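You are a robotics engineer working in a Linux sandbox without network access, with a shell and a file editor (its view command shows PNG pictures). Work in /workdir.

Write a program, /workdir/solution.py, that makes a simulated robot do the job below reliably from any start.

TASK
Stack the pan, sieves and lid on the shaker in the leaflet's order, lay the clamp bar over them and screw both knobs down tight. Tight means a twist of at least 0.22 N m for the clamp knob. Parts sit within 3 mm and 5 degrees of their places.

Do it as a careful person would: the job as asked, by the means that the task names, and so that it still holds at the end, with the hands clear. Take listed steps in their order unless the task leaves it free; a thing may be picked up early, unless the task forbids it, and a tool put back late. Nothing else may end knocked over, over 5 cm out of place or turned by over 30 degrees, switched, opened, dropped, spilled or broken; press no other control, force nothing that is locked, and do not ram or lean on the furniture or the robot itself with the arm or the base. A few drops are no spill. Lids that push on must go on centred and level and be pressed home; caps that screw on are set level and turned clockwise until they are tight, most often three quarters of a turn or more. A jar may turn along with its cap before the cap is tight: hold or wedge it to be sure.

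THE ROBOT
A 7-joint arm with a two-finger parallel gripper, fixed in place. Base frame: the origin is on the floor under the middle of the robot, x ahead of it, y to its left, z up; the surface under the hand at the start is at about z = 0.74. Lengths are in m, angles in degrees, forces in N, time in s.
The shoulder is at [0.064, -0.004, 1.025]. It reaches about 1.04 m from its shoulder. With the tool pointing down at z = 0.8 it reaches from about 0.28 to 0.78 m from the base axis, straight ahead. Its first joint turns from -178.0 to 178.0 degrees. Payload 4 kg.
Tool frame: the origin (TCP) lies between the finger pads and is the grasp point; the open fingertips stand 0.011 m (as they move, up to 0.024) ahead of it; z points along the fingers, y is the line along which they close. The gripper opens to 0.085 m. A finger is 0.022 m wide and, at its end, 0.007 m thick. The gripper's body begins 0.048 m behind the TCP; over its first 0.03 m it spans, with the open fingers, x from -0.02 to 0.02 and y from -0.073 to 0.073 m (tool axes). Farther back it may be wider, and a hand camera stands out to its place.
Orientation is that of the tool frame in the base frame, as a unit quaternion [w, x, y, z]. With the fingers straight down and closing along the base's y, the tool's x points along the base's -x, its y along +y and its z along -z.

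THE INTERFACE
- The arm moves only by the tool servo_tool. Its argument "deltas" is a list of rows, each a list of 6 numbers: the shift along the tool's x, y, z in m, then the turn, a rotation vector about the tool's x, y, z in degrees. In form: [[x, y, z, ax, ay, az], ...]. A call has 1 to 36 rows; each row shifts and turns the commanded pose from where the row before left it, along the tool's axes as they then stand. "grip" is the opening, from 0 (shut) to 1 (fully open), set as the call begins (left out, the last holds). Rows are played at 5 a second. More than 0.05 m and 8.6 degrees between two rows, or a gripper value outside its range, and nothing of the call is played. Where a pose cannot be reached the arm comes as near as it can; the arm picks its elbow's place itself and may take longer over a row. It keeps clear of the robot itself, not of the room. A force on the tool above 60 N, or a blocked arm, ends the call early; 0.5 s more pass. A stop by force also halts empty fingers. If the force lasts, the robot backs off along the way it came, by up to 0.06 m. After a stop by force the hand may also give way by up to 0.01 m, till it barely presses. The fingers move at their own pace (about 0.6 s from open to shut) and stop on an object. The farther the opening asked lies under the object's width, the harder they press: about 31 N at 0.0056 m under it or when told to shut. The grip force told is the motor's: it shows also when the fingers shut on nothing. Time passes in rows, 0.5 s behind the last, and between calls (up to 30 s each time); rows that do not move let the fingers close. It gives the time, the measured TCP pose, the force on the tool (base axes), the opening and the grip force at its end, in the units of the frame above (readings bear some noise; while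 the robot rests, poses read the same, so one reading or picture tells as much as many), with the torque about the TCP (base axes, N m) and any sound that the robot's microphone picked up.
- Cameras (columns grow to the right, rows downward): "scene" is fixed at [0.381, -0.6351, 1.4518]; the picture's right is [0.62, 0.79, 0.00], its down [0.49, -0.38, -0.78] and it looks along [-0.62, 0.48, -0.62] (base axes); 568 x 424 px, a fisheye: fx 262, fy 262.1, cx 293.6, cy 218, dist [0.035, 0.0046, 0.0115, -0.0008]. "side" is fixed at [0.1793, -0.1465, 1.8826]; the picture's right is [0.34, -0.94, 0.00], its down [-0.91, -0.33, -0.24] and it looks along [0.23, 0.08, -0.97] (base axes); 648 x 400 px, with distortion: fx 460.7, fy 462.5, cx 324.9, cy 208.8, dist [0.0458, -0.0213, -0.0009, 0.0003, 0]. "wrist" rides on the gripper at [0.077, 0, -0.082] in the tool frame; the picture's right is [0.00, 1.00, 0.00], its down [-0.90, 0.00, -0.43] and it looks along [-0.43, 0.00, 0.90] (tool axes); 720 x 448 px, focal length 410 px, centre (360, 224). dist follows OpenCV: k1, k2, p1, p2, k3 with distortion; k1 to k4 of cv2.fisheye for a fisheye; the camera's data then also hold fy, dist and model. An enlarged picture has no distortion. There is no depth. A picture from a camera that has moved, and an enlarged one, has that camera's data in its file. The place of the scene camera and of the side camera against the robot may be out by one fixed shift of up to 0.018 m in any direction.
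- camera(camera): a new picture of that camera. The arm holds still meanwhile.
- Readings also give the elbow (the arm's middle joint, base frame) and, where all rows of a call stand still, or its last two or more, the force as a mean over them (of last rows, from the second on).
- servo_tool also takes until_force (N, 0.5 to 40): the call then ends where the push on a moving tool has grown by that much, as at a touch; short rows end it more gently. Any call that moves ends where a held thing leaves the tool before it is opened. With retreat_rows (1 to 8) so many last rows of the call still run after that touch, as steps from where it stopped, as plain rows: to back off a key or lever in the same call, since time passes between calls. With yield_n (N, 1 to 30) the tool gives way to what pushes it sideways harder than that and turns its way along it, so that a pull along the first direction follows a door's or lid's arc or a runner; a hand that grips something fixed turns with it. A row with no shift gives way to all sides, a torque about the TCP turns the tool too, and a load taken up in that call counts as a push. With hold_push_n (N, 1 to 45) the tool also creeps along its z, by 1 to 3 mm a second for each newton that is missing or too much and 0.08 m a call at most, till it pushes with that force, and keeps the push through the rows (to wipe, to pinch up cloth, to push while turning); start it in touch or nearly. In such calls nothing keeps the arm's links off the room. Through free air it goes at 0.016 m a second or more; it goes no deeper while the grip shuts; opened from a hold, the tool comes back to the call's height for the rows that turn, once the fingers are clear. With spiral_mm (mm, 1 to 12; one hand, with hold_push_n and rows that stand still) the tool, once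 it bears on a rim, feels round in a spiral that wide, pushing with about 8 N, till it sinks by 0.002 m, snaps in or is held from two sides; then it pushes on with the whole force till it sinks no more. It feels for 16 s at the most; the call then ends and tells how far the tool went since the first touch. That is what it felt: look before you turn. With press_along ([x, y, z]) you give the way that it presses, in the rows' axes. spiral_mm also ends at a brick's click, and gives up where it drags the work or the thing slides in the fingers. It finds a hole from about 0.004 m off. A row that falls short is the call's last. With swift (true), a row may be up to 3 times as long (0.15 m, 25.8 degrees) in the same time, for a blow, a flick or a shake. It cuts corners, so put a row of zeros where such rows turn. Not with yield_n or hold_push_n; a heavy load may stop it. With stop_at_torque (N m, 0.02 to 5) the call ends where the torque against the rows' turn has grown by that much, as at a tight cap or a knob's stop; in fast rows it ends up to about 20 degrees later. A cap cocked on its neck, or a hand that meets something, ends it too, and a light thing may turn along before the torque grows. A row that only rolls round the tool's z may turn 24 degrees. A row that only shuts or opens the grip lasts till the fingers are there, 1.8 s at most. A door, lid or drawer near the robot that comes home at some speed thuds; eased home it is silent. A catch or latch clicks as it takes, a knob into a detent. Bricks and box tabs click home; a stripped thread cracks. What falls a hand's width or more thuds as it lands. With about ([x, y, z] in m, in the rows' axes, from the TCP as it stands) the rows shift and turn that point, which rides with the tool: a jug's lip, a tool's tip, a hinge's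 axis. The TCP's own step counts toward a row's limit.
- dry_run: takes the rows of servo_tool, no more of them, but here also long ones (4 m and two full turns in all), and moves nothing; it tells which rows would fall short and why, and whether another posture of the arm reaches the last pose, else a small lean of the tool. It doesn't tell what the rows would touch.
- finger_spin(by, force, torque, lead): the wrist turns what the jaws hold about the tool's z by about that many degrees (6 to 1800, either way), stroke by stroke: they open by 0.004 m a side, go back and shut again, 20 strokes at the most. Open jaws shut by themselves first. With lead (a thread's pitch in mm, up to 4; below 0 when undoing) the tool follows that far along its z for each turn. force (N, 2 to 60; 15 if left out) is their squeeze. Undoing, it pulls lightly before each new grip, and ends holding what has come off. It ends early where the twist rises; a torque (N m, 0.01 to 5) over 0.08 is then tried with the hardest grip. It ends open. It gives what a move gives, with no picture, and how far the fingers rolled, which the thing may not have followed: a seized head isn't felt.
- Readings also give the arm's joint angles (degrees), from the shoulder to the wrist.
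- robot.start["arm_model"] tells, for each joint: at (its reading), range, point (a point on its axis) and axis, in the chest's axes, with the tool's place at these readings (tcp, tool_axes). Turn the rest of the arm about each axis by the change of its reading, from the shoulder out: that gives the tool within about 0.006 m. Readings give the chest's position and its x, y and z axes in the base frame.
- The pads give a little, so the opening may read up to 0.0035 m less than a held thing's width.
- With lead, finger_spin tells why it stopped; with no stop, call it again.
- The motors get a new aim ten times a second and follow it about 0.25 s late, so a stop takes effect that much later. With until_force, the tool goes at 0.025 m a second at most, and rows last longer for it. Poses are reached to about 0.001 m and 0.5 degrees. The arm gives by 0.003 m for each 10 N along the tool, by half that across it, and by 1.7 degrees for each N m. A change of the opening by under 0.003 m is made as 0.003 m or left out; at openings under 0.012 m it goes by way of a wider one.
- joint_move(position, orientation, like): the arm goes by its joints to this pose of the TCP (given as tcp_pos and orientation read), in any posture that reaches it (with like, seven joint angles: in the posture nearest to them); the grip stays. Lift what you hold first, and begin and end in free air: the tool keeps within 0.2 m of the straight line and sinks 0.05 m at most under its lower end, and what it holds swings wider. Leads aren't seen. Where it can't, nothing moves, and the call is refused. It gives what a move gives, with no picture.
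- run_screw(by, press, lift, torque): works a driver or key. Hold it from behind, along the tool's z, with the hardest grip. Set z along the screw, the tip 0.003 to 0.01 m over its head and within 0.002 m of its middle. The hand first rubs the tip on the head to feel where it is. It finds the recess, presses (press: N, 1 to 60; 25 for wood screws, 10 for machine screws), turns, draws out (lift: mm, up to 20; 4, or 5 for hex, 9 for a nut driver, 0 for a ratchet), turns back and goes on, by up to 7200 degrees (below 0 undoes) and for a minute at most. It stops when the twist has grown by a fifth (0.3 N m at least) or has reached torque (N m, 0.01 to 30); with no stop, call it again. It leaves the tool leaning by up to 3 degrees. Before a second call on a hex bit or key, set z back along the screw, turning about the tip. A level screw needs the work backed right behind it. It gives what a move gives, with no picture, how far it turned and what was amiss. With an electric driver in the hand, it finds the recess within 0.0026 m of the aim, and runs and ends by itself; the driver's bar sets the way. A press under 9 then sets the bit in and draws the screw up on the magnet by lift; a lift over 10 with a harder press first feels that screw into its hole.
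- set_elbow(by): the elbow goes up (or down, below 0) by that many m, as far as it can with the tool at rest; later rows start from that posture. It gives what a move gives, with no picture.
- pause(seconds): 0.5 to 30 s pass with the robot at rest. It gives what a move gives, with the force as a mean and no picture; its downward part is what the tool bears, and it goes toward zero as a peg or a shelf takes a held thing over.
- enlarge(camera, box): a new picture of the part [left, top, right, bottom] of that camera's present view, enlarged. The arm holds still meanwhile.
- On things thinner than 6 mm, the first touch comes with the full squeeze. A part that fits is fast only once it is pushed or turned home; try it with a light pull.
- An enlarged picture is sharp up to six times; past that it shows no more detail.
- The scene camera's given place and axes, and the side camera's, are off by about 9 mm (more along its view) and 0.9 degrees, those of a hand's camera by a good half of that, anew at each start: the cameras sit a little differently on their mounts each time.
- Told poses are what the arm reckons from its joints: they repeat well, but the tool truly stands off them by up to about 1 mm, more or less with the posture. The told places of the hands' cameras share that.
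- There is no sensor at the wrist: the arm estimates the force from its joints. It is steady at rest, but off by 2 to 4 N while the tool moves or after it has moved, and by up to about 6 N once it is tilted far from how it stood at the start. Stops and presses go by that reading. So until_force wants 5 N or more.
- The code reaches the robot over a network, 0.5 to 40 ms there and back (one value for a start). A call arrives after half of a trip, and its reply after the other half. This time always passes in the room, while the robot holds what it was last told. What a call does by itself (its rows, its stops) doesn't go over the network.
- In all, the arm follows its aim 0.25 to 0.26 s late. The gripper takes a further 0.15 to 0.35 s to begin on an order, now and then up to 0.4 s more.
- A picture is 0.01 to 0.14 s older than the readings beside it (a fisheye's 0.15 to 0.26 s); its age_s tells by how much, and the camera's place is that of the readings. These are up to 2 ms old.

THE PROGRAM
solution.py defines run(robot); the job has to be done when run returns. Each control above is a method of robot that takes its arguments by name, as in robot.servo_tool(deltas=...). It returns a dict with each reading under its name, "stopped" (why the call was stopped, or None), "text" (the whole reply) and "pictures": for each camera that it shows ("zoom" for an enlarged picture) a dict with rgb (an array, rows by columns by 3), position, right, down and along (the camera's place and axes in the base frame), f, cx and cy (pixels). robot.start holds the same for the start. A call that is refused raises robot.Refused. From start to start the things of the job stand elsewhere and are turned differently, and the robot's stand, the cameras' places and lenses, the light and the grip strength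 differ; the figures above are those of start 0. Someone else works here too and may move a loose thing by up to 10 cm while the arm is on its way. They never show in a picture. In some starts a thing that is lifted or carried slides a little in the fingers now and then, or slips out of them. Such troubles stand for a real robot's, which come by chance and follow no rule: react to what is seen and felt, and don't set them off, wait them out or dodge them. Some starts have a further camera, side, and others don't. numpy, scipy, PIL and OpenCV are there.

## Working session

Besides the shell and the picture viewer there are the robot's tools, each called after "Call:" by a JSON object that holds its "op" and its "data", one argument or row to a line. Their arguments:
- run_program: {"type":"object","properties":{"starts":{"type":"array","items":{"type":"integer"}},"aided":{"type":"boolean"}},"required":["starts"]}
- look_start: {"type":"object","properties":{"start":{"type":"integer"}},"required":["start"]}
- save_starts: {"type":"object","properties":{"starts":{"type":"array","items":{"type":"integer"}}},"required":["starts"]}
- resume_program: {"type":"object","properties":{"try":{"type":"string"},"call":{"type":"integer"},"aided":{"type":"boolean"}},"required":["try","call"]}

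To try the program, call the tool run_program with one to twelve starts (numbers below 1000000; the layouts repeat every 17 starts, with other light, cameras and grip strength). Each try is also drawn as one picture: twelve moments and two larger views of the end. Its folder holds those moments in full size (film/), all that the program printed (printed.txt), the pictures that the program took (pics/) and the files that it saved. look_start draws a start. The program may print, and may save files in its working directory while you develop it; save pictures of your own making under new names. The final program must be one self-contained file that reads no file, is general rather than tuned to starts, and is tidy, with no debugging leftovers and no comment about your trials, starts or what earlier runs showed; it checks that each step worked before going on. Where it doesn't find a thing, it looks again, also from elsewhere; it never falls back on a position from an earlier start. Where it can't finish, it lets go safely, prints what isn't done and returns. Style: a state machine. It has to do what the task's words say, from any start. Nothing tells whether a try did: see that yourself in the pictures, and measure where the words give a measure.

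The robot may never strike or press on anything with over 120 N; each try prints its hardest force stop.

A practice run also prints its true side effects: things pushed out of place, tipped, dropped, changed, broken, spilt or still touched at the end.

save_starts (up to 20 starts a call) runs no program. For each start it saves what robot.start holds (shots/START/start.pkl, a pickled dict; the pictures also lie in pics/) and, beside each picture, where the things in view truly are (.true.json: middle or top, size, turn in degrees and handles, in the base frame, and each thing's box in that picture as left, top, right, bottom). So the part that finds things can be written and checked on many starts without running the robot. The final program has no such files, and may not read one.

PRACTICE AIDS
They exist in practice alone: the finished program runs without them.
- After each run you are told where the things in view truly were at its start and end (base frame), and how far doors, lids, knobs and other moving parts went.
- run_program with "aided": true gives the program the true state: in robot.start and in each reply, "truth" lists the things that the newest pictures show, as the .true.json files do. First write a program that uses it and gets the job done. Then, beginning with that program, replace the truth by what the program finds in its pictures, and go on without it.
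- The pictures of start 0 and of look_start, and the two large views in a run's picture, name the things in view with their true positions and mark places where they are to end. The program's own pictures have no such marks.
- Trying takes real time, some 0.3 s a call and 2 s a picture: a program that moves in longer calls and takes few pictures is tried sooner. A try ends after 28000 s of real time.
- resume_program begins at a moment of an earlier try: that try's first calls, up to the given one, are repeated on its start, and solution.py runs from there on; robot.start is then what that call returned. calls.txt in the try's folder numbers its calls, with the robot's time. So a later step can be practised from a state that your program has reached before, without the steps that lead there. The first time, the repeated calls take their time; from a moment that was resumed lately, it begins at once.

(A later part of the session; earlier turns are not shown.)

View /workdir/v/side0.png

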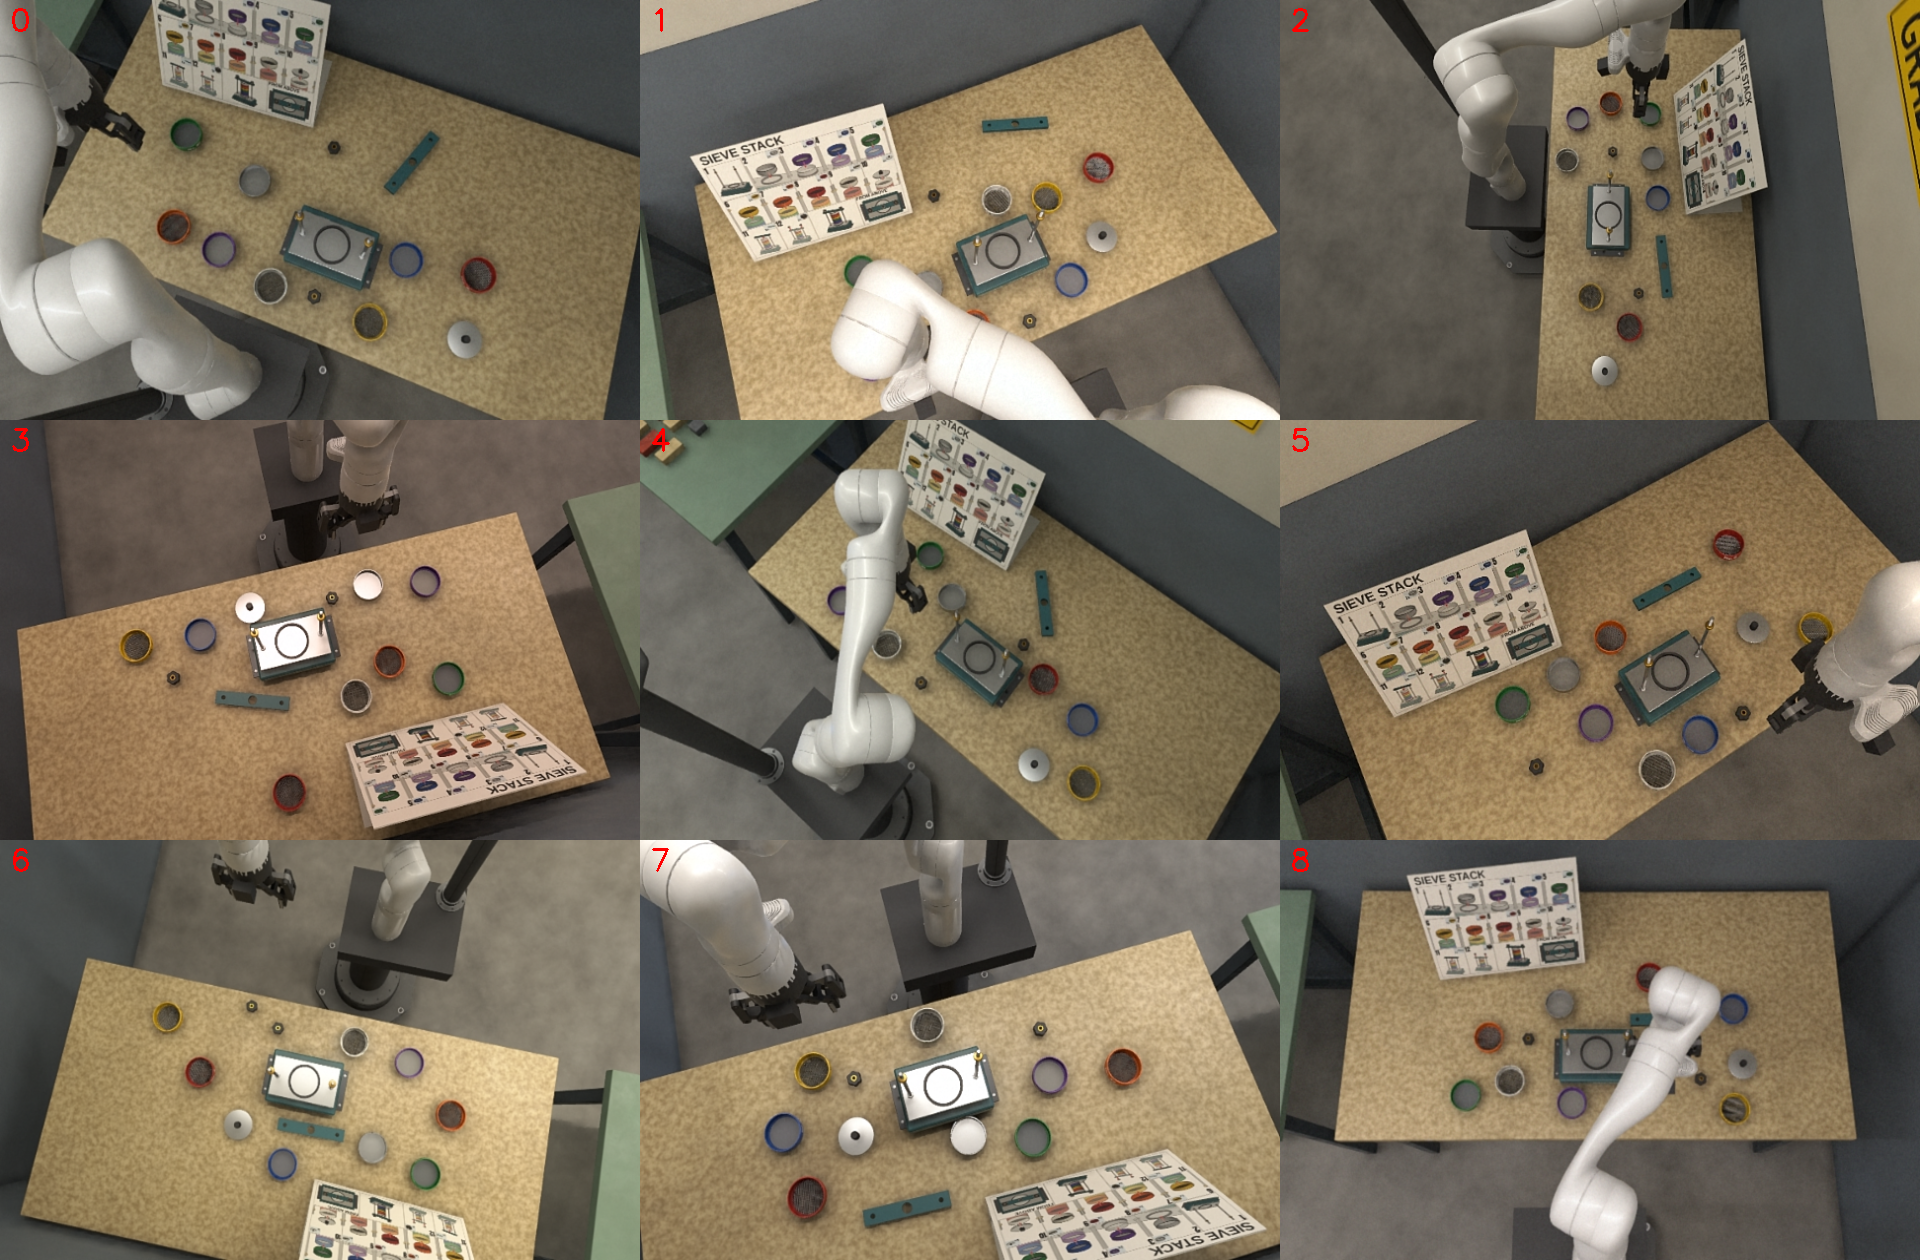

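View /workdir/v/side1.png

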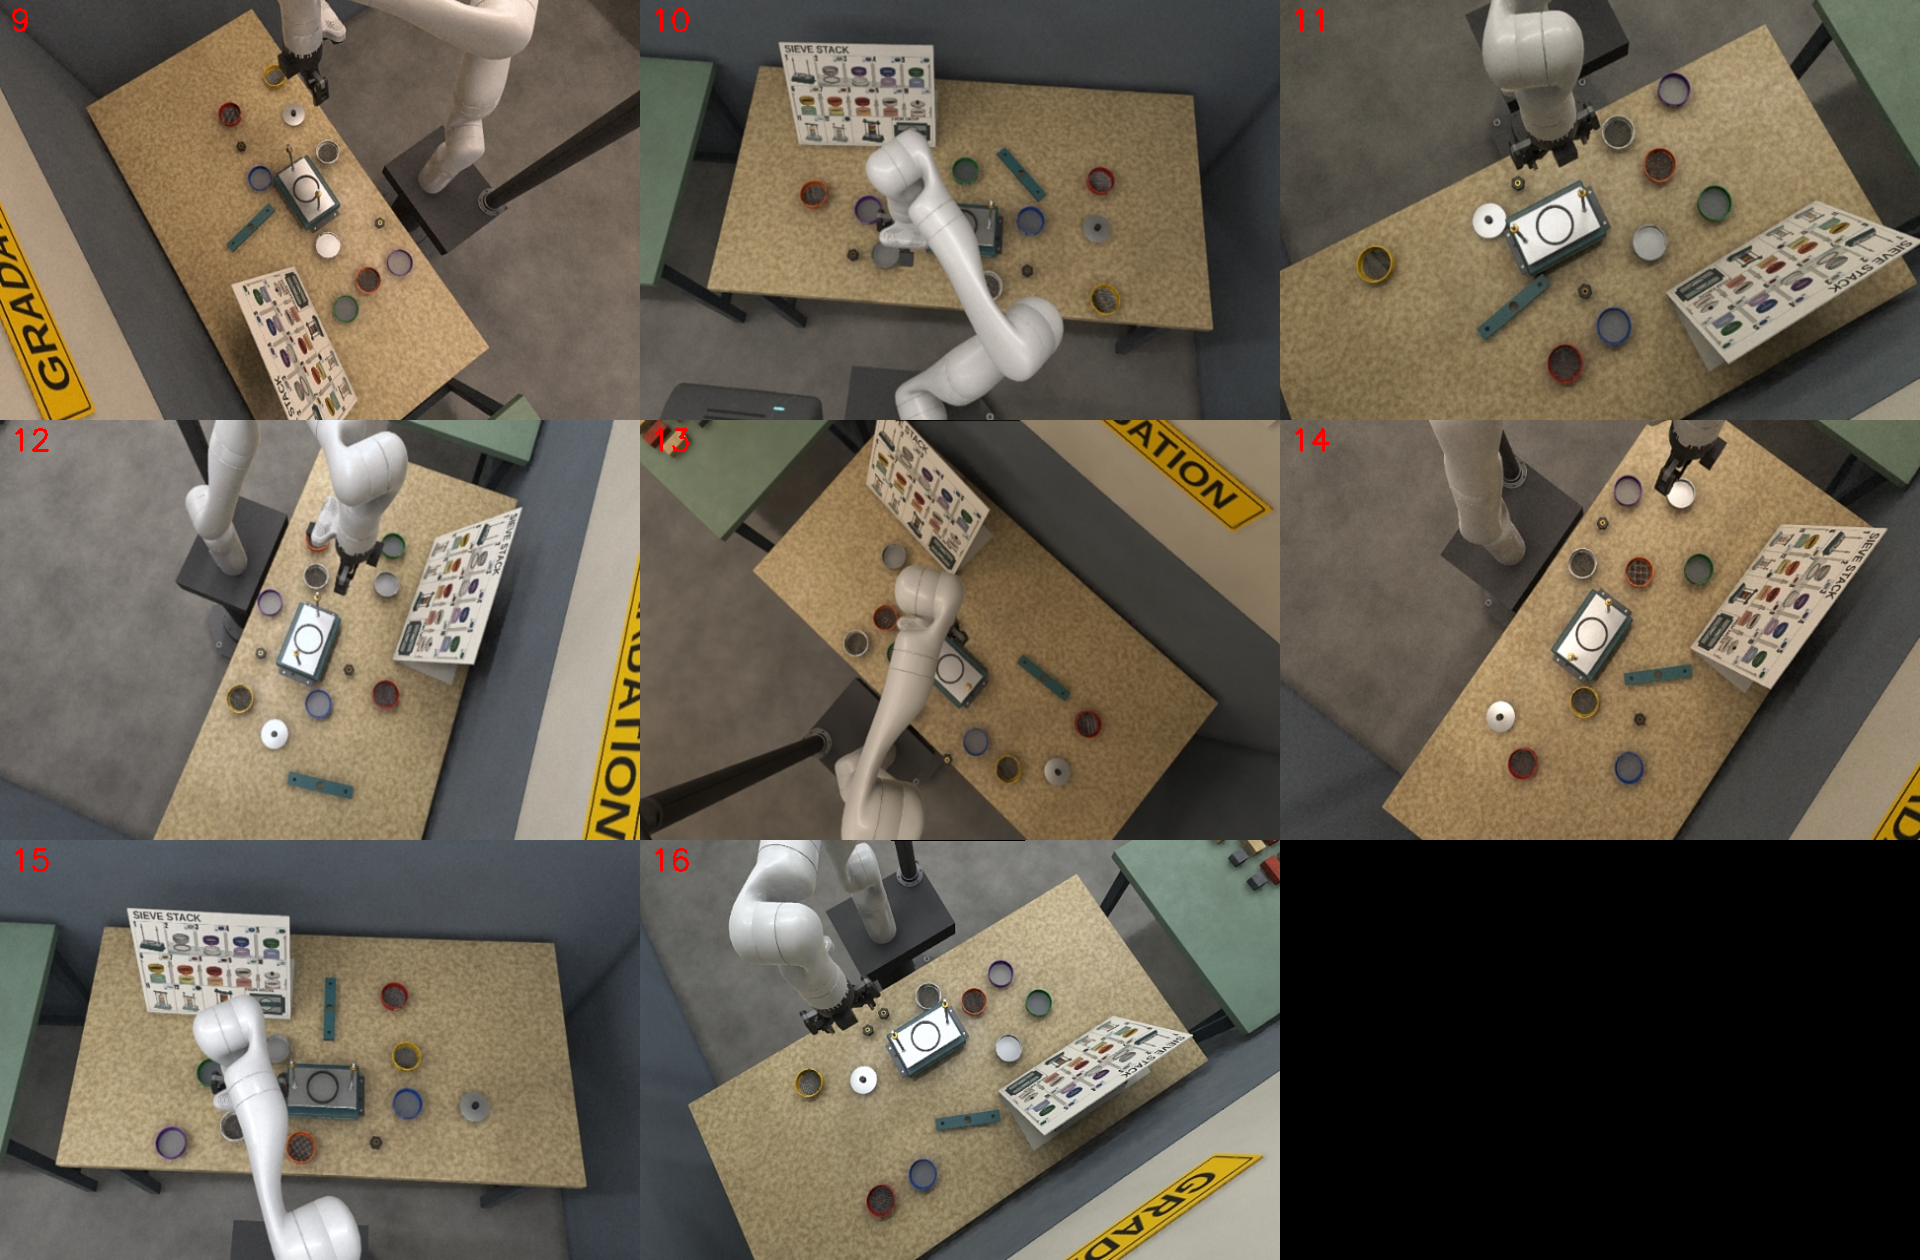

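View /workdir/v/wrist0.png

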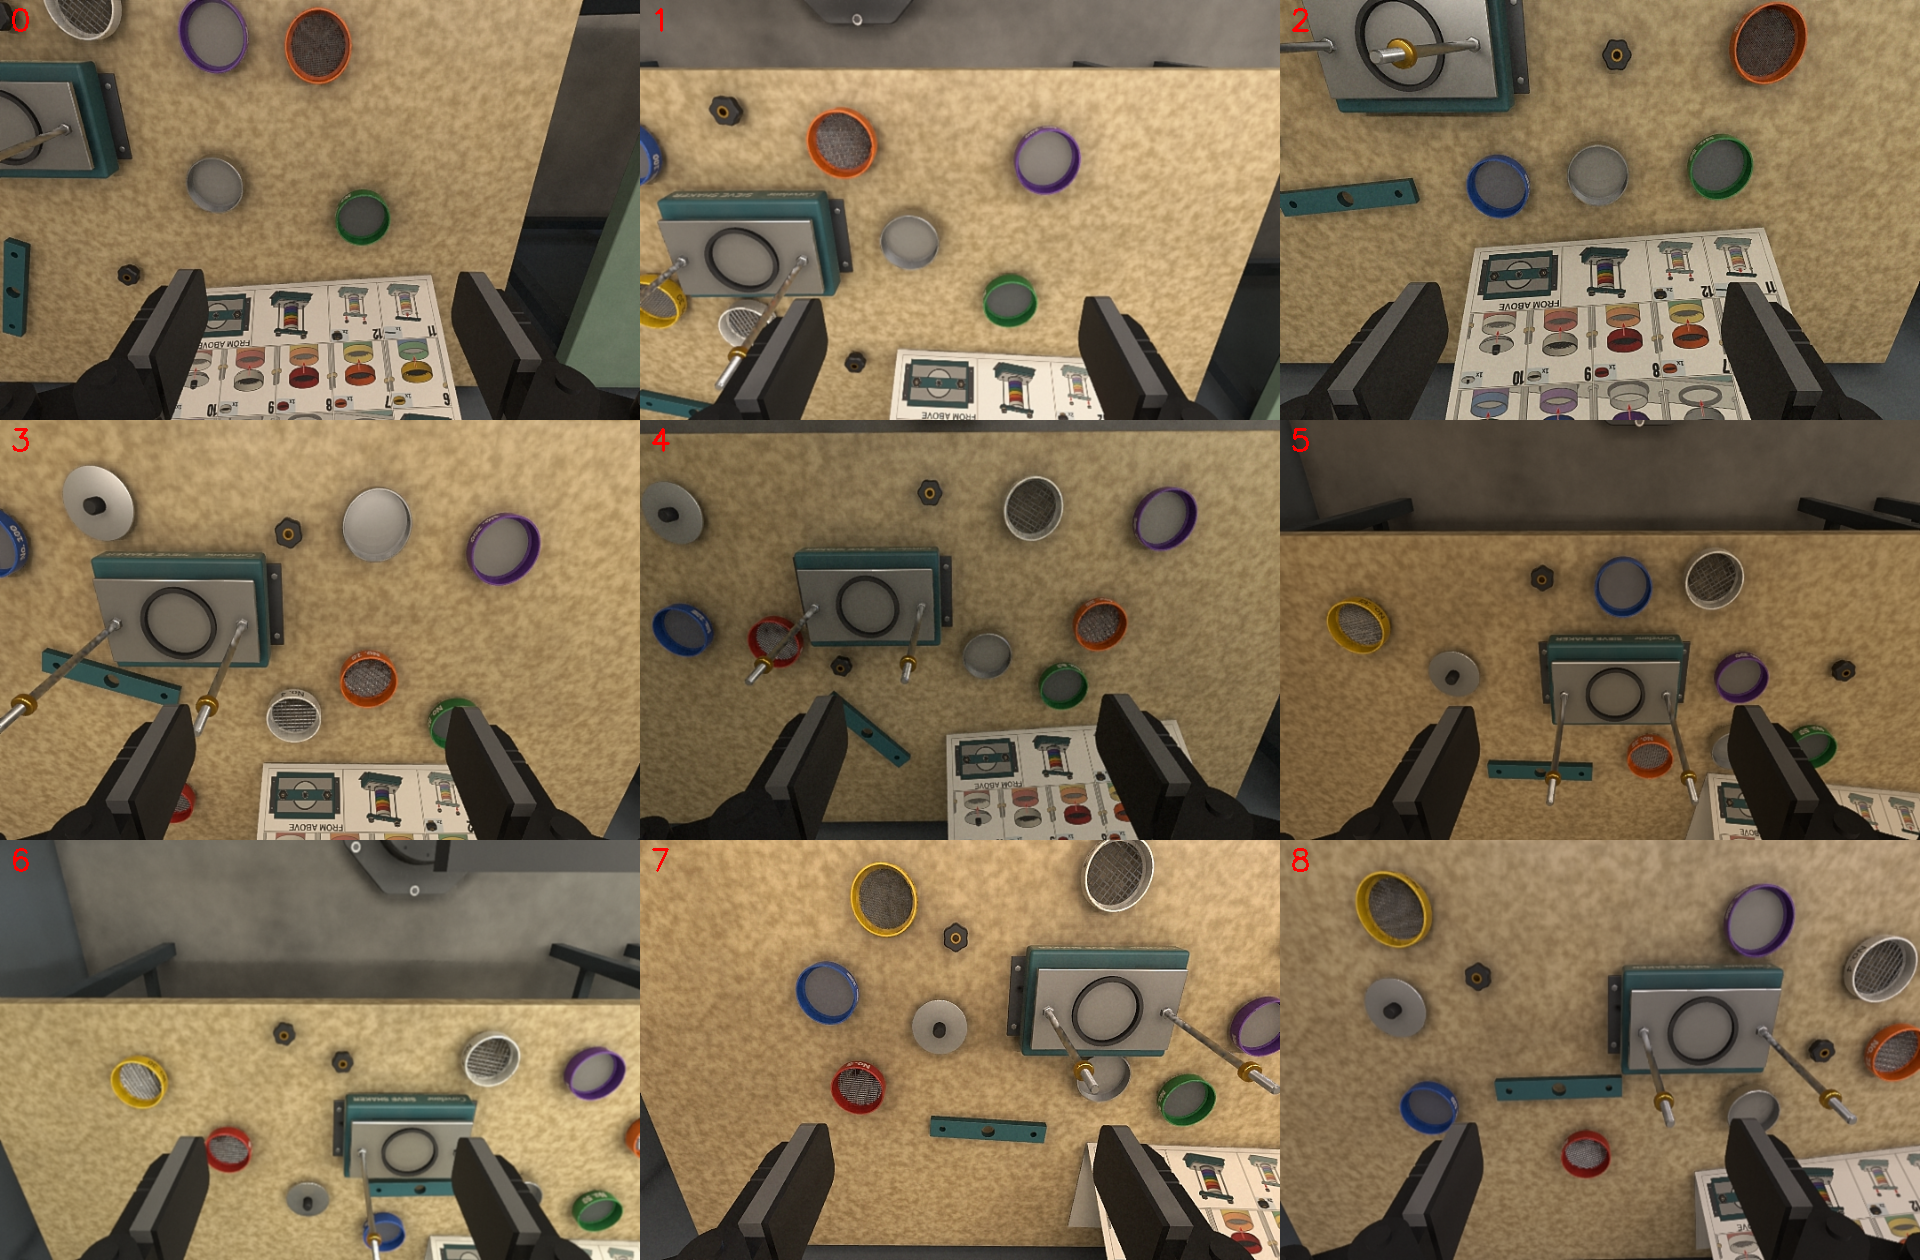

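```bash
cd /workdir; python3 -c "
import json,pickle,numpy as np
allp={}
for i in range(17):
    T={}
    for f in ['scene','side','wrist']:
        d=json.load(open(f'shots/{i}/pics/000_{f}.true.json'))
        extra=[k for k in d if k not in('time_s','things')]
        if extra: print(extra)
        for t in d['things']:
            T[(t['name'],tuple(t['centre']))]=t
    print(i,len(T),' '.join(f\"{k[0].split()[0] if 'sieve' in k[0] and 'lid' not in k[0] else k[0].split()[1]}({k[1][0]:.2f},{k[1][1]:.2f})\" for k in T))
    for k,t in T.items(): allp.setdefault(k[0],[]).append(list(k[1])+t['size']+[t['tilt']])
for k,v in allp.items():
    v=np.array(v); print(k,v.min(0),v.max(0), np.hypot(v[:,0],v[:,1]).min(), np.hypot(v[:,0],v[:,1]).max())
"
cat > solution.py <<'E'
import numpy as np
from scipy.spatial.transform import Rotation as Rot
def R_of(q): return Rot.from_quat([q[1],q[2],q[3],q[0]]).as_matrix()
def down(yaw, pitch=0):
    return Rot.from_euler('z',yaw,degrees=True).as_matrix()@Rot.from_euler('y',pitch,degrees=True).as_matrix()@np.diag([-1.,1,-1])
def run(robot):
    st={'r':robot.start}
    def go(p,R,**kw):
        r=st['r']; p0=np.array(r['tcp_pos']); R0=R_of(r['orientation'])
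        rv=Rot.from_matrix(R0.T@R).as_rotvec(); d=np.array(p)-p0
        n=int(max(1,np.ceil(np.linalg.norm(d)/0.04),np.ceil(np.degrees(np.linalg.norm(rv))/8)))
        rows=[];Rc=R0
        for i in range(n):
            rows.append(list(Rc.T@d/n)+list(np.degrees(rv)/n)); Rc=Rc@Rot.from_rotvec(rv/n).as_matrix()
        st['r']=robot.servo_tool(deltas=rows,**kw)
        print(st['r']['text'], list(st['r']['pictures']))
    go([0.5,0.25,1.1],down(0,-25))
    r=robot.camera(camera='wrist'); print(r['text'], r.keys())
    r=robot.enlarge(camera='wrist',box=[180,100,540,324]); print(r['text'], {k:v for k,v in r['pictures']['zoom'].items() if k!='rgb'}, r['pictures']['zoom']['rgb'].shape)
    go([0.38,-0.08,1.16],down(0,0))
    robot.camera(camera='wrist')
    go([0.28,-0.08,1.10],down(0,-25))
    robot.camera(camera='wrist')
    go([0.42,-0.08,1.16],down(0,20))
    robot.camera(camera='wrist')
    print(st['r'].get('truth'))
E
```

```text
0 12 pan(0.47,0.14) purple(0.29,0.16) blue(0.43,-0.28) green(0.52,0.35) yellow(0.27,-0.24) orange(0.30,0.28) red(0.46,-0.45) white(0.26,0.01) lid(0.31,-0.46) bar(0.66,-0.22) knob(0.27,-0.10) knob(0.63,-0.02)
1 12 pan(0.49,0.21) purple(0.38,0.38) blue(0.37,-0.14) green(0.59,0.35) yellow(0.58,-0.17) orange(0.36,0.13) red(0.61,-0.34) white(0.63,-0.05) lid(0.44,-0.27) bar(0.82,-0.19) knob(0.32,0.00) knob(0.70,0.10)Traceback (most recent call last):
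  File "<string>", line 12, in <module>
    print(i,len(T),' '.join(f"{k[0].split()[0] if 'sieve' in k[0] and 'lid' not in k[0] else k[0].split()[1]}({k[1][0]:.2f},{k[1][1]:.2f})" for k in T))
                   ~~~~~~~~^^^^^^^^^^^^^^^^^^^^^^^^^^^^^^^^^^^^^^^^^^^^^^^^^^^^^^^^^^^^^^^^^^^^^^^^^^^^^^^^^^^^^^^^^^^^^^^^^^^^^^^^^^^^^^^^^^^^^^^^^^^^
  File "<string>", line 12, in <genexpr>
    print(i,len(T),' '.join(f"{k[0].split()[0] if 'sieve' in k[0] and 'lid' not in k[0] else k[0].split()[1]}({k[1][0]:.2f},{k[1][1]:.2f})" for k in T))
                                                                                             ~~~~~~~~~~~~^^^
IndexError: list index out of range
```

Call:
{"op": "run_program", "data": {
  "starts": [0],
  "aided": true
}}

```text
start 0: the program ran to its end; ended at 10 s after 9 calls; force stops 0; side effects: none; picture: runs/002_start0/film.png
truly, at the start (base frame, m): catch pan middle [0.474, 0.138, 0.752], turned -76.0 degrees; purple sieve middle [0.291, 0.157, 0.752], turned 165.0 degrees; blue sieve middle [0.427, -0.28, 0.752], turned -178.0 degrees; green sieve middle [0.524, 0.349, 0.752], turned 147.0 degrees; yellow sieve middle [0.265, -0.241, 0.752], turned 42.0 degrees; orange sieve middle [0.302, 0.282, 0.752], turned -4.0 degrees; red sieve middle [0.455, -0.453, 0.752], turned 48.0 degrees; white sieve middle [0.257, 0.007, 0.752], turned 48.0 degrees; sieve lid middle [0.308, -0.462, 0.754], turned -167.0 degrees; clamp bar middle [0.663, -0.223, 0.746], turned 159.0 degrees; clamp knob middle [0.272, -0.099, 0.75], turned -111.0 degrees; clamp knob middle [0.626, -0.021, 0.75], turned 107.0 degrees
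truly, at the end (base frame, m): catch pan middle [0.474, 0.138, 0.752], turned -76.0 degrees; purple sieve middle [0.291, 0.157, 0.752], turned 165.0 degrees; blue sieve middle [0.427, -0.28, 0.752], turned -178.0 degrees; green sieve middle [0.524, 0.349, 0.752], turned 147.0 degrees; yellow sieve middle [0.265, -0.241, 0.752], turned 42.0 degrees; orange sieve middle [0.302, 0.282, 0.752], turned -4.0 degrees; red sieve middle [0.455, -0.453, 0.752], turned 48.0 degrees; white sieve middle [0.257, 0.007, 0.752], turned 48.0 degrees; sieve lid middle [0.308, -0.462, 0.754], turned -167.0 degrees; clamp bar middle [0.663, -0.223, 0.746], turned 159.0 degrees; clamp knob middle [0.272, -0.099, 0.75], turned -111.0 degrees; clamp knob middle [0.626, -0.021, 0.75], turned 107.0 degrees
ct_force: [-0.1, -1.8, 1.0]
torque: [0.05, -0.05, -0.02]
finger_gap: 0.0851
grip_force: 0.1
joint angles: [55.8, -46.4, 25.8, 121.6, 32.8, 80.3, 146.8]
elbow: [-0.1061, -0.2539, 1.3169]
joints allow a turn about the tool's z of: [210.0, -70.0]
chest position: [-0.0001, 0.0001, 1.0248]
chest axes: [[1.0, 0.0, 0.0], [0.0, 1.0, 0.0], [0.0, 0.0, 1.0]] []
t: 10.1
tcp_pos: [0.4196, -0.0804, 1.1598]
orientation: [-0.162, 0.001, 0.987, 0.003]
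contact_force: [-0.6, -0.9, 3.1]
torque: [0.01, -0.47, 0.06]
finger_gap: 0.0851
grip_force: 0.1
joint angles: [138.8, -26.7, 128.4, 63.3, 19.1, 117.3, 175.3]
elbow: [0.209, -0.11, 1.403]
joints allow a turn about the tool's z of: [360.0, 0.0]
chest position: [-0.0001, 0.0001, 1.0248]
chest axes: [[1.0, 0.0, 0.0], [0.0, 1.0, 0.0], [0.0, 0.0, 1.0]] []
[{'name': 'catch pan', 'centre': [0.474, 0.138, 0.752], 'size': [0.081, 0.081, 0.025], 'yaw': -76.0, 'tilt': 0, 'foot_top_z': [0.74, 0.765]}, {'name': 'purple sieve', 'centre': [0.291, 0.157, 0.752], 'size': [0.081, 0.081, 0.025], 'yaw': 165.0, 'tilt': 0, 'foot_top_z': [0.74, 0.765]}, {'name': 'blue sieve', 'centre': [0.427, -0.28, 0.752], 'size': [0.081, 0.081, 0.025], 'yaw': -178.0, 'tilt': 0, 'foot_top_z': [0.74, 0.765]}, {'name': 'green sieve', 'centre': [0.524, 0.349, 0.752], 'size': [0.081, 0.081, 0.025], 'yaw': 147.0, 'tilt': 0, 'foot_top_z': [0.74, 0.765]}, {'name': 'yellow sieve', 'centre': [0.265, -0.241, 0.752], 'size': [0.081, 0.081, 0.025], 'yaw': 42.0, 'tilt': 0, 'foot_top_z': [0.74, 0.765]}, {'name': 'orange sieve', 'centre': [0.302, 0.282, 0.752], 'size': [0.081, 0.081, 0.025], 'yaw': -4.0, 'tilt': 0, 'foot_top_z': [0.74, 0.765]}, {'name': 'red sieve', 'centre': [0.455, -0.453, 0.752], 'size': [0.081, 0.081, 0.025], 'yaw': 48.0, 'tilt': 0, 'foot_top_z': [0.74, 0.765]}, {'name': 'white sieve', 'centre': [0.257, 0.007, 0.752], 'size': [0.081, 0.081, 0.025], 'yaw': 48.0, 'tilt': 0, 'foot_top_z': [0.74, 0.765]}, {'name': 'sieve lid', 'centre': [0.308, -0.462, 0.754], 'size': [0.08, 0.08, 0.028], 'yaw': -167.0, 'tilt': 0, 'foot_top_z': [0.74, 0.768]}, {'name': 'clamp bar', 'centre': [0.663, -0.223, 0.746], 'size': [0.19, 0.032, 0.012], 'yaw': 159.0, 'tilt': 0, 'foot_top_z': [0.74, 0.752]}, {'name': 'clamp knob', 'centre':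 [0.272, -0.099, 0.75], 'size': [0.034, 0.029, 0.021], 'yaw': -111.0, 'tilt': 0, 'foot_top_z': [0.74, 0.761]}, {'name': 'clamp knob', 'centre': [0.626, -0.021, 0.75], 'size': [0.034, 0.029, 0.021], 'yaw': 107.0, 'tilt': 0, 'foot_top_z': [0.74, 0.761]}]
```

Call:
{"op": "look_start", "data": {
  "start": 3
}}

```text
t: 0.0
tcp_pos: [0.4353, 0.0175, 1.1055]
orientation: [0.0, 0.0, 1.0, 0.001]
contact_force: [0.0, 0.0, 0.0]
torque: [0.0, 0.0, 0.0]
finger_gap: 0.0851
grip_force: 0.1
joint angles: [-50.6, 32.2, -90.8, 84.6, 32.3, 95.0, 142.7]
elbow: [0.19, -0.1767, 1.3841]
chest position: [0.0, 0.0001, 1.0248]
chest axes: [[1.0, -0.0002, 0.0], [0.0002, 1.0, 0.0], [0.0, 0.0, 1.0]]
pictures: runs/003_start3/pics/000_scene.png, runs/003_start3/pics/000_wrist.png, runs/003_start3/pics/000_side.png
```

```bash
cd /workdir; ls -R runs/002_start0; cat runs/002_start0/calls.txt; head -c 5000 runs/002_start0/printed.txt; python3 -c "
import json,pickle,numpy as np
allp={}
for i in range(17):
    T={}
    for f in ['scene','side','wrist']:
        d=json.load(open(f'shots/{i}/pics/000_{f}.true.json'))
        extra=[k for k in d if k not in('time_s','things')]
        if extra: print(extra)
        for t in d['things']:
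            T[(t['name'],tuple(t['centre']))]=t
    print(i,len(T),' '.join(f\"{k[0].replace(' sieve','').replace('clamp ','')}({k[1][0]:.2f},{k[1][1]:.2f})\" for k in T))
    for k,t in T.items(): allp.setdefault(k[0],[]).append(list(k[1])+t['size']+[t['tilt']])
np.set_printoptions(suppress=True,linewidth=200)
for k,v in allp.items():
    v=np.array(v); print(k,v.min(0),v.max(0), np.hypot(v[:,0],v[:,1]).min().round(2), np.hypot(v[:,0],v[:,1]).max().round(2))
"
```

```text
runs/002_start0:
calls.txt
film
film.png
pics
printed.txt
solution.py

runs/002_start0/film:
00_0s.png
01_0s.png
02_0s.png
03_6s.png
04_6s.png
05_6s.png
06_6s.png
07_6s.png
08_6s.png
09_10s.png
10_10s.png
11_10s.png

runs/002_start0/pics:
000_scene.json
000_scene.png
000_side.json
000_side.png
000_wrist.json
000_wrist.png
002_wrist.json
002_wrist.png
003_zoom.json
003_zoom.png
006_wrist.json
006_wrist.png
008_wrist.json
008_wrist.png
010_wrist.json
010_wrist.png
1 1.4 s servo_tool
2 1.4 s camera
3 1.5 s enlarge
4 5.6 s servo_tool
5 5.7 s camera
6 7.3 s servo_tool
7 7.3 s camera
8 10.1 s servo_tool
9 10.1 s camera
t: 1.4
tcp_pos: [0.4999, 0.2493, 1.0998]
orientation: [0.214, 0.0, 0.977, 0.001]
contact_force: [-1.4, -2.8, 2.2]
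torque: [0.08, -0.09, 0.15]
finger_gap: 0.0851
grip_force: 0.0
joint angles: [40.2, 12.1, 2.0, 87.9, 16.6, 61.1, 136.1]
elbow: [0.1308, 0.0531, 1.4359]
joints allow a turn about the tool's z of: [360.0, -40.0]
chest position: [-0.0001, 0.0001, 1.0248]
chest axes: [[1.0, 0.0, 0.0], [0.0, 1.0, 0.0], [0.0, 0.0, 1.0]] []
taken dict_keys(['stopped', 'text', 'taken', 'truth', 'pictures'])
2.00 times; it has an f, cx and cy of its own {'position': array([0.3962, 0.2496, 1.1418]), 'right': array([0.0013, 1.    , 0.0024]), 'down': array([ 0.6387, -0.0027,  0.7694]), 'along': array([ 7.694e-01,  5.000e-04, -6.387e-01]), 'f': 819.1, 'cx': 360.0, 'cy': 248.0, 'age_s': 0.016} (448, 720, 3)
t: 5.6
tcp_pos: [0.3798, -0.08, 1.1603]
orientation: [0.003, 0.001, 1.0, -0.001]
contact_force: [0.4, -0.5, 0.4]
torque: [0.01, -0.04, 0.09]
finger_gap: 0.0851
grip_force: 0.1
joint angles: [88.4, -16.1, 82.2, 85.1, 16.1, 96.5, 175.3]
elbow: [0.068, -0.1111, 1.4309]
joints allow a turn about the tool's z of: [360.0, -30.0]
chest position: [-0.0001, 0.0001, 1.0248]
chest axes: [[1.0, 0.0, 0.0], [0.0, 1.0, 0.0], [0.0, 0.0, 1.0]] []
t: 7.3
tcp_pos: [0.2789, -0.0798, 1.0996]
orientation: [0.217, -0.002, 0.976, -0.003]
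contact_force: [-0.1, -1.8, 1.0]
torque: [0.05, -0.05, -0.02]
finger_gap: 0.0851
grip_force: 0.1
joint angles: [55.8, -46.4, 25.8, 121.6, 32.8, 80.3, 146.8]
elbow: [-0.1061, -0.2539, 1.3169]
joints allow a turn about the tool's z of: [210.0, -70.0]
chest position: [-0.0001, 0.0001, 1.0248]
chest axes: [[1.0, 0.0, 0.0], [0.0, 1.0, 0.0], [0.0, 0.0, 1.0]] []
t: 10.1
tcp_pos: [0.4196, -0.0804, 1.1598]
orientation: [-0.162, 0.001, 0.987, 0.003]
contact_force: [-0.6, -0.9, 3.1]
torque: [0.01, -0.47, 0.06]
finger_gap: 0.0851
grip_force: 0.1
joint angles: [138.8, -26.7, 128.4, 63.3, 19.1, 117.3, 175.3]
elbow: [0.209, -0.11, 1.403]
joints allow a turn about the tool's z of: [360.0, 0.0]
chest position: [-0.0001, 0.0001, 1.0248]
chest axes: [[1.0, 0.0, 0.0], [0.0, 1.0, 0.0], [0.0, 0.0, 1.0]] []
[{'name': 'catch pan', 'centre': [0.474, 0.138, 0.752], 'size': [0.081, 0.081, 0.025], 'yaw': -76.0, 'tilt': 0, 'foot_top_z': [0.74, 0.765]}, {'name': 'purple sieve', 'centre': [0.291, 0.157, 0.752], 'size': [0.081, 0.081, 0.025], 'yaw': 165.0, 'tilt': 0, 'foot_top_z': [0.74, 0.765]}, {'name': 'blue sieve', 'centre': [0.427, -0.28, 0.752], 'size': [0.081, 0.081, 0.025], 'yaw': -178.0, 'tilt': 0, 'foot_top_z': [0.74, 0.765]}, {'name': 'green sieve', 'centre': [0.524, 0.349, 0.752], 'size': [0.081, 0.081, 0.025], 'yaw': 147.0, 'tilt': 0, 'foot_top_z': [0.74, 0.765]}, {'name': 'yellow sieve', 'centre': [0.265, -0.241, 0.752], 'size': [0.081, 0.081, 0.025], 'yaw': 42.0, 'tilt': 0, 'foot_top_z': [0.74, 0.765]}, {'name': 'orange sieve', 'centre': [0.302, 0.282, 0.752], 'size': [0.081, 0.081, 0.025], 'yaw': -4.0, 'tilt': 0, 'foot_top_z': [0.74, 0.765]}, {'name': 'red sieve', 'centre': [0.455, -0.453, 0.752], 'size': [0.081, 0.081, 0.025], 'yaw': 48.0, 'tilt': 0, 'foot_top_z': [0.74, 0.765]}, {'name':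 'white sieve', 'centre': [0.257, 0.007, 0.752], 'size': [0.081, 0.081, 0.025], 'yaw': 48.0, 'tilt': 0, 'foot_top_z': [0.74, 0.765]}, {'name': 'sieve lid', 'centre': [0.308, -0.462, 0.754], 'size': [0.08, 0.08, 0.028], 'yaw': -167.0, 'tilt': 0, 'foot_top_z': [0.74, 0.768]}, {'name': 'clamp bar', 'centre': [0.663, -0.223, 0.746], 'size': [0.19, 0.032, 0.012], 'yaw': 159.0, 'tilt': 0, 'foot_top_z': [0.74, 0.752]}, {'name': 'clamp knob', 'centre': [0.272, -0.099, 0.75], 'size': [0.034, 0.029, 0.021], 'yaw': -111.0, 'tilt': 0, 'foot_top_z': [0.74, 0.761]}, {'name': 'clamp knob', 'centre': [0.626, -0.021, 0.75], 'size': [0.034, 0.029, 0.021], 'yaw': 107.0, 'tilt': 0, 'foot_top_z': [0.74, 0.761]}]
0 12 catch pan(0.47,0.14) purple(0.29,0.16) blue(0.43,-0.28) green(0.52,0.35) yellow(0.27,-0.24) orange(0.30,0.28) red(0.46,-0.45) white(0.26,0.01) sieve lid(0.31,-0.46) bar(0.66,-0.22) knob(0.27,-0.10) knob(0.63,-0.02)
1 12 catch pan(0.49,0.21) purple(0.38,0.38) blue(0.37,-0.14) green(0.59,0.35) yellow(0.58,-0.17) orange(0.36,0.13) red(0.61,-0.34) white(0.63,-0.05) sieve lid(0.44,-0.27) bar(0.82,-0.19) knob(0.32,0.00) knob(0.70,0.10)
2 13 catch pan(0.54,0.10) purple(0.28,0.24) blue(0.56,-0.03) green(0.53,0.26) yellow(0.34,-0.34) orange(0.39,0.29) red(0.46,-0.43) white(0.24,0.09) sieve lid(0.39,-0.55) bar(0.57,-0.24) knob(0.49,-0.33) knob(0.40,0.12) leaflet(0.73,0.14)
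3 12 catch pan(0.44,0.08) purple(0.46,0.24) blue(0.46,-0.38) green(0.71,0.22) yellow(0.45,-0.55) orange(0.64,0.09) red(0.88,-0.23) white(0.70,-0.02) sieve lid(0.42,-0.24) bar(0.65,-0.28) knob(0.55,-0.47) knob(0.45,-0.02)
4 12 catch pan(0.59,0.07) purple(0.39,0.32) blue(0.54,-0.41) green(0.65,0.20) yellow(0.42,-0.49) orange(0.54,0.25) red(0.56,-0.26) white(0.37,0.13) sieve lid(0.37,-0.37) bar(0.74,-0.14) knob(0.35,-0.01) knob(0.61,-0.17)
5 12 catch pan(0.72,0.11) purple(0.59,0.10) blue(0.45,-0.09) green(0.73,0.24) yellow(0.50,-0.48) orange(0.75,-0.04) red(0.80,-0.44) white(0.43,0.04) sieve lid(0.59,-0.35) bar(0.79,-0.23) knob(0.43,-0.20) knob(0.58,0.26)
6 12 catch pan(0.67,0.07) purple(0.43,0.13) blue(0.76,-0.17) green(0.71,0.23) yellow(0.45,-0.57) orange(0.54,0.27) red(0.57,-0.45) white(0.41,-0.03) sieve lid(0.69,-0.31) bar(0.66,-0.11) knob(0.37,-0.34) knob(0.41,-0.26)
7 12 catch pan(0.55,-0.07) purple(0.47,0.14) blue(0.43,-0.47) green(0.59,0.07) yellow(0.32,-0.38) orange(0.50,0.31) red(0.57,-0.44) white(0.29,-0.10) sieve lid(0.48,-0.32) bar(0.65,-0.24) knob(0.36,-0.29) knob(0.37,0.16)
8 12 catch pan(0.69,0.10) purple(0.42,0.07) blue(0.67,-0.39) green(0.44,0.35) yellow(0.40,-0.37) orange(0.59,0.30) red(0.76,-0.15) white(0.48,0.24) sieve lid(0.52,-0.41) bar(0.65,-0.19) knob(0.48,-0.29) knob(0.59,0.19)
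9 12 catch pan(0.48,-0.02) purple(0.31,0.15) blue(0.55,-0.33) green(0.54,0.17) yellow(0.31,-0.61) orange(0.43,0.14) red(0.52,-0.58) white(0.30,-0.27) sieve lid(0.33,-0.46) bar(0.65,-0.21) knob(0.54,-0.46) knob(0.29,0.02)
10 12 catch pan(0.46,0.16) purple(0.58,0.23) blue(0.58,-0.25) green(0.72,-0.05) yellow(0.38,-0.46) orange(0.61,0.39) red(0.72,-0.45) white(0.39,-0.13) sieve lid(0.58,-0.44) bar(0.73,-0.21) knob(0.44,-0.24) knob(0.45,0.25)
11 12 catch pan(0.62,0.03) purple(0.33,0.25) blue(0.74,-0.13) green(0.61,0.21) yellow(0.37,-0.56) orange(0.47,0.14) red(0.76,-0.26) white(0.36,0.08) sieve lid(0.40,-0.28) bar(0.60,-0.31) knob(0.35,-0.19) knob(0.65,-0.15)
12 13 catch pan(0.56,0.11) purple(0.23,-0.08) blue(0.48,-0.30) green(0.53,0.24) yellow(0.26,-0.38) orange(0.29,0.17) red(0.66,-0.21) white(0.34,0.05) sieve lid(0.39,-0.43) bar(0.57,-0.51) knob(0.26,-0.23) knob(0.53,-0.18) leaflet(0.75,0.11)
13 12 catch pan(0.53,0.37) purple(0.22,0.03) blue(0.28,-0.20) green(0.31,0.15) yellow(0.29,-0.33) orange(0.36,0.26) red(0.56,-0.43) white(0.25,0.28) sieve lid(0.39,-0.45) bar(0.57,-0.24) knob(0.18,-0.17) knob(0.50,0.08)
14 12 catch pan(0.37,0.40) purple(0.25,0.32) blue(0.67,-0.27) green(0.53,0.27) yellow(0.47,-0.20) orange(0.40,0.16) red(0.43,-0.43) white(0.26,0.09) sieve lid(0.31,-0.37) bar(0.60,-0.03) knob(0.63,-0.15) knob(0.24,0.21)
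15 12 catch pan(0.60,0.14) purple(0.34,0.40) blue(0.47,-0.23) green(0.53,0.31) yellow(0.60,-0.23) orange(0.34,0.05) red(0.78,-0.20) white(0.39,0.23) sieve lid(0.47,-0.42) bar(0.74,-0.01) knob(0.36,-0.15) knob(0.65,0.24)
16 12 catch pan(0.59,0.15) purple(0.39,0.25) blue(0.76,-0.24) green(0.52,0.30) yellow(0.37,-0.41) orange(0.42,0.13) red(0.75,-0.38) white(0.33,0.02) sieve lid(0.44,-0.27) bar(0.70,-0.06) knob(0.32,-0.19) knob(0.30,-0.12)
catch pan [ 0.373 -0.073  0.752  0.081  0.081  0.025  0.   ] [0.725 0.401 0.752 0.081 0.081 0.025 0.   ] 0.44 0.73
purple sieve [ 0.222 -0.082  0.752  0.081  0.081  0.025  0.   ] [0.59  0.398 0.752 0.081 0.081 0.025 0.   ] 0.22 0.62
blue sieve [ 0.282 -0.468  0.752  0.081  0.081  0.025  0.   ] [ 0.761 -0.031  0.752  0.081  0.081  0.025  0.   ] 0.35 0.79
green sieve [ 0.314 -0.046  0.752  0.081  0.081  0.025  0.   ] [0.727 0.354 0.752 0.081 0.081 0.025 0.   ] 0.35 0.77
yellow sieve [ 0.258 -0.609  0.752  0.081  0.081  0.025  0.   ] [ 0.598 -0.175  0.752  0.081  0.081  0.025  0.   ] 0.36 0.73
orange sieve [ 0.294 -0.035  0.752  0.081  0.081  0.025  0.   ] [0.746 0.394 0.752 0.081 0.081 0.025 0.   ] 0.34 0.75
red sieve [ 0.43  -0.58   0.752  0.081  0.081  0.025  0.   ] [ 0.876 -0.153  0.752  0.081  0.081  0.025  0.   ] 0.61 0.91
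white sieve [ 0.245 -0.274  0.752  0.081  0.081  0.025  0.   ] [0.702 0.281 0.752 0.081 0.081 0.025 0.   ] 0.26 0.7
sieve lid [ 0.308 -0.548  0.754  0.08   0.08   0.028  0.   ] [ 0.687 -0.241  0.754  0.08   0.08   0.028  0.   ] 0.48 0.75
clamp bar [ 0.566 -0.505  0.746  0.19   0.032  0.012  0.   ] [ 0.816 -0.013  0.746  0.19   0.032  0.012  0.   ] 0.6 0.84
clamp knob [ 0.184 -0.467  0.75   0.034  0.029  0.021  0.   ] [0.704 0.261 0.75  0.034 0.029 0.021 0.   ] 0.25 0.72
leaflet [0.733 0.107 0.873 0.42  0.193 0.265 0.   ] [0.751 0.136 0.873 0.42  0.193 0.265 0.   ] 0.75 0.76
```

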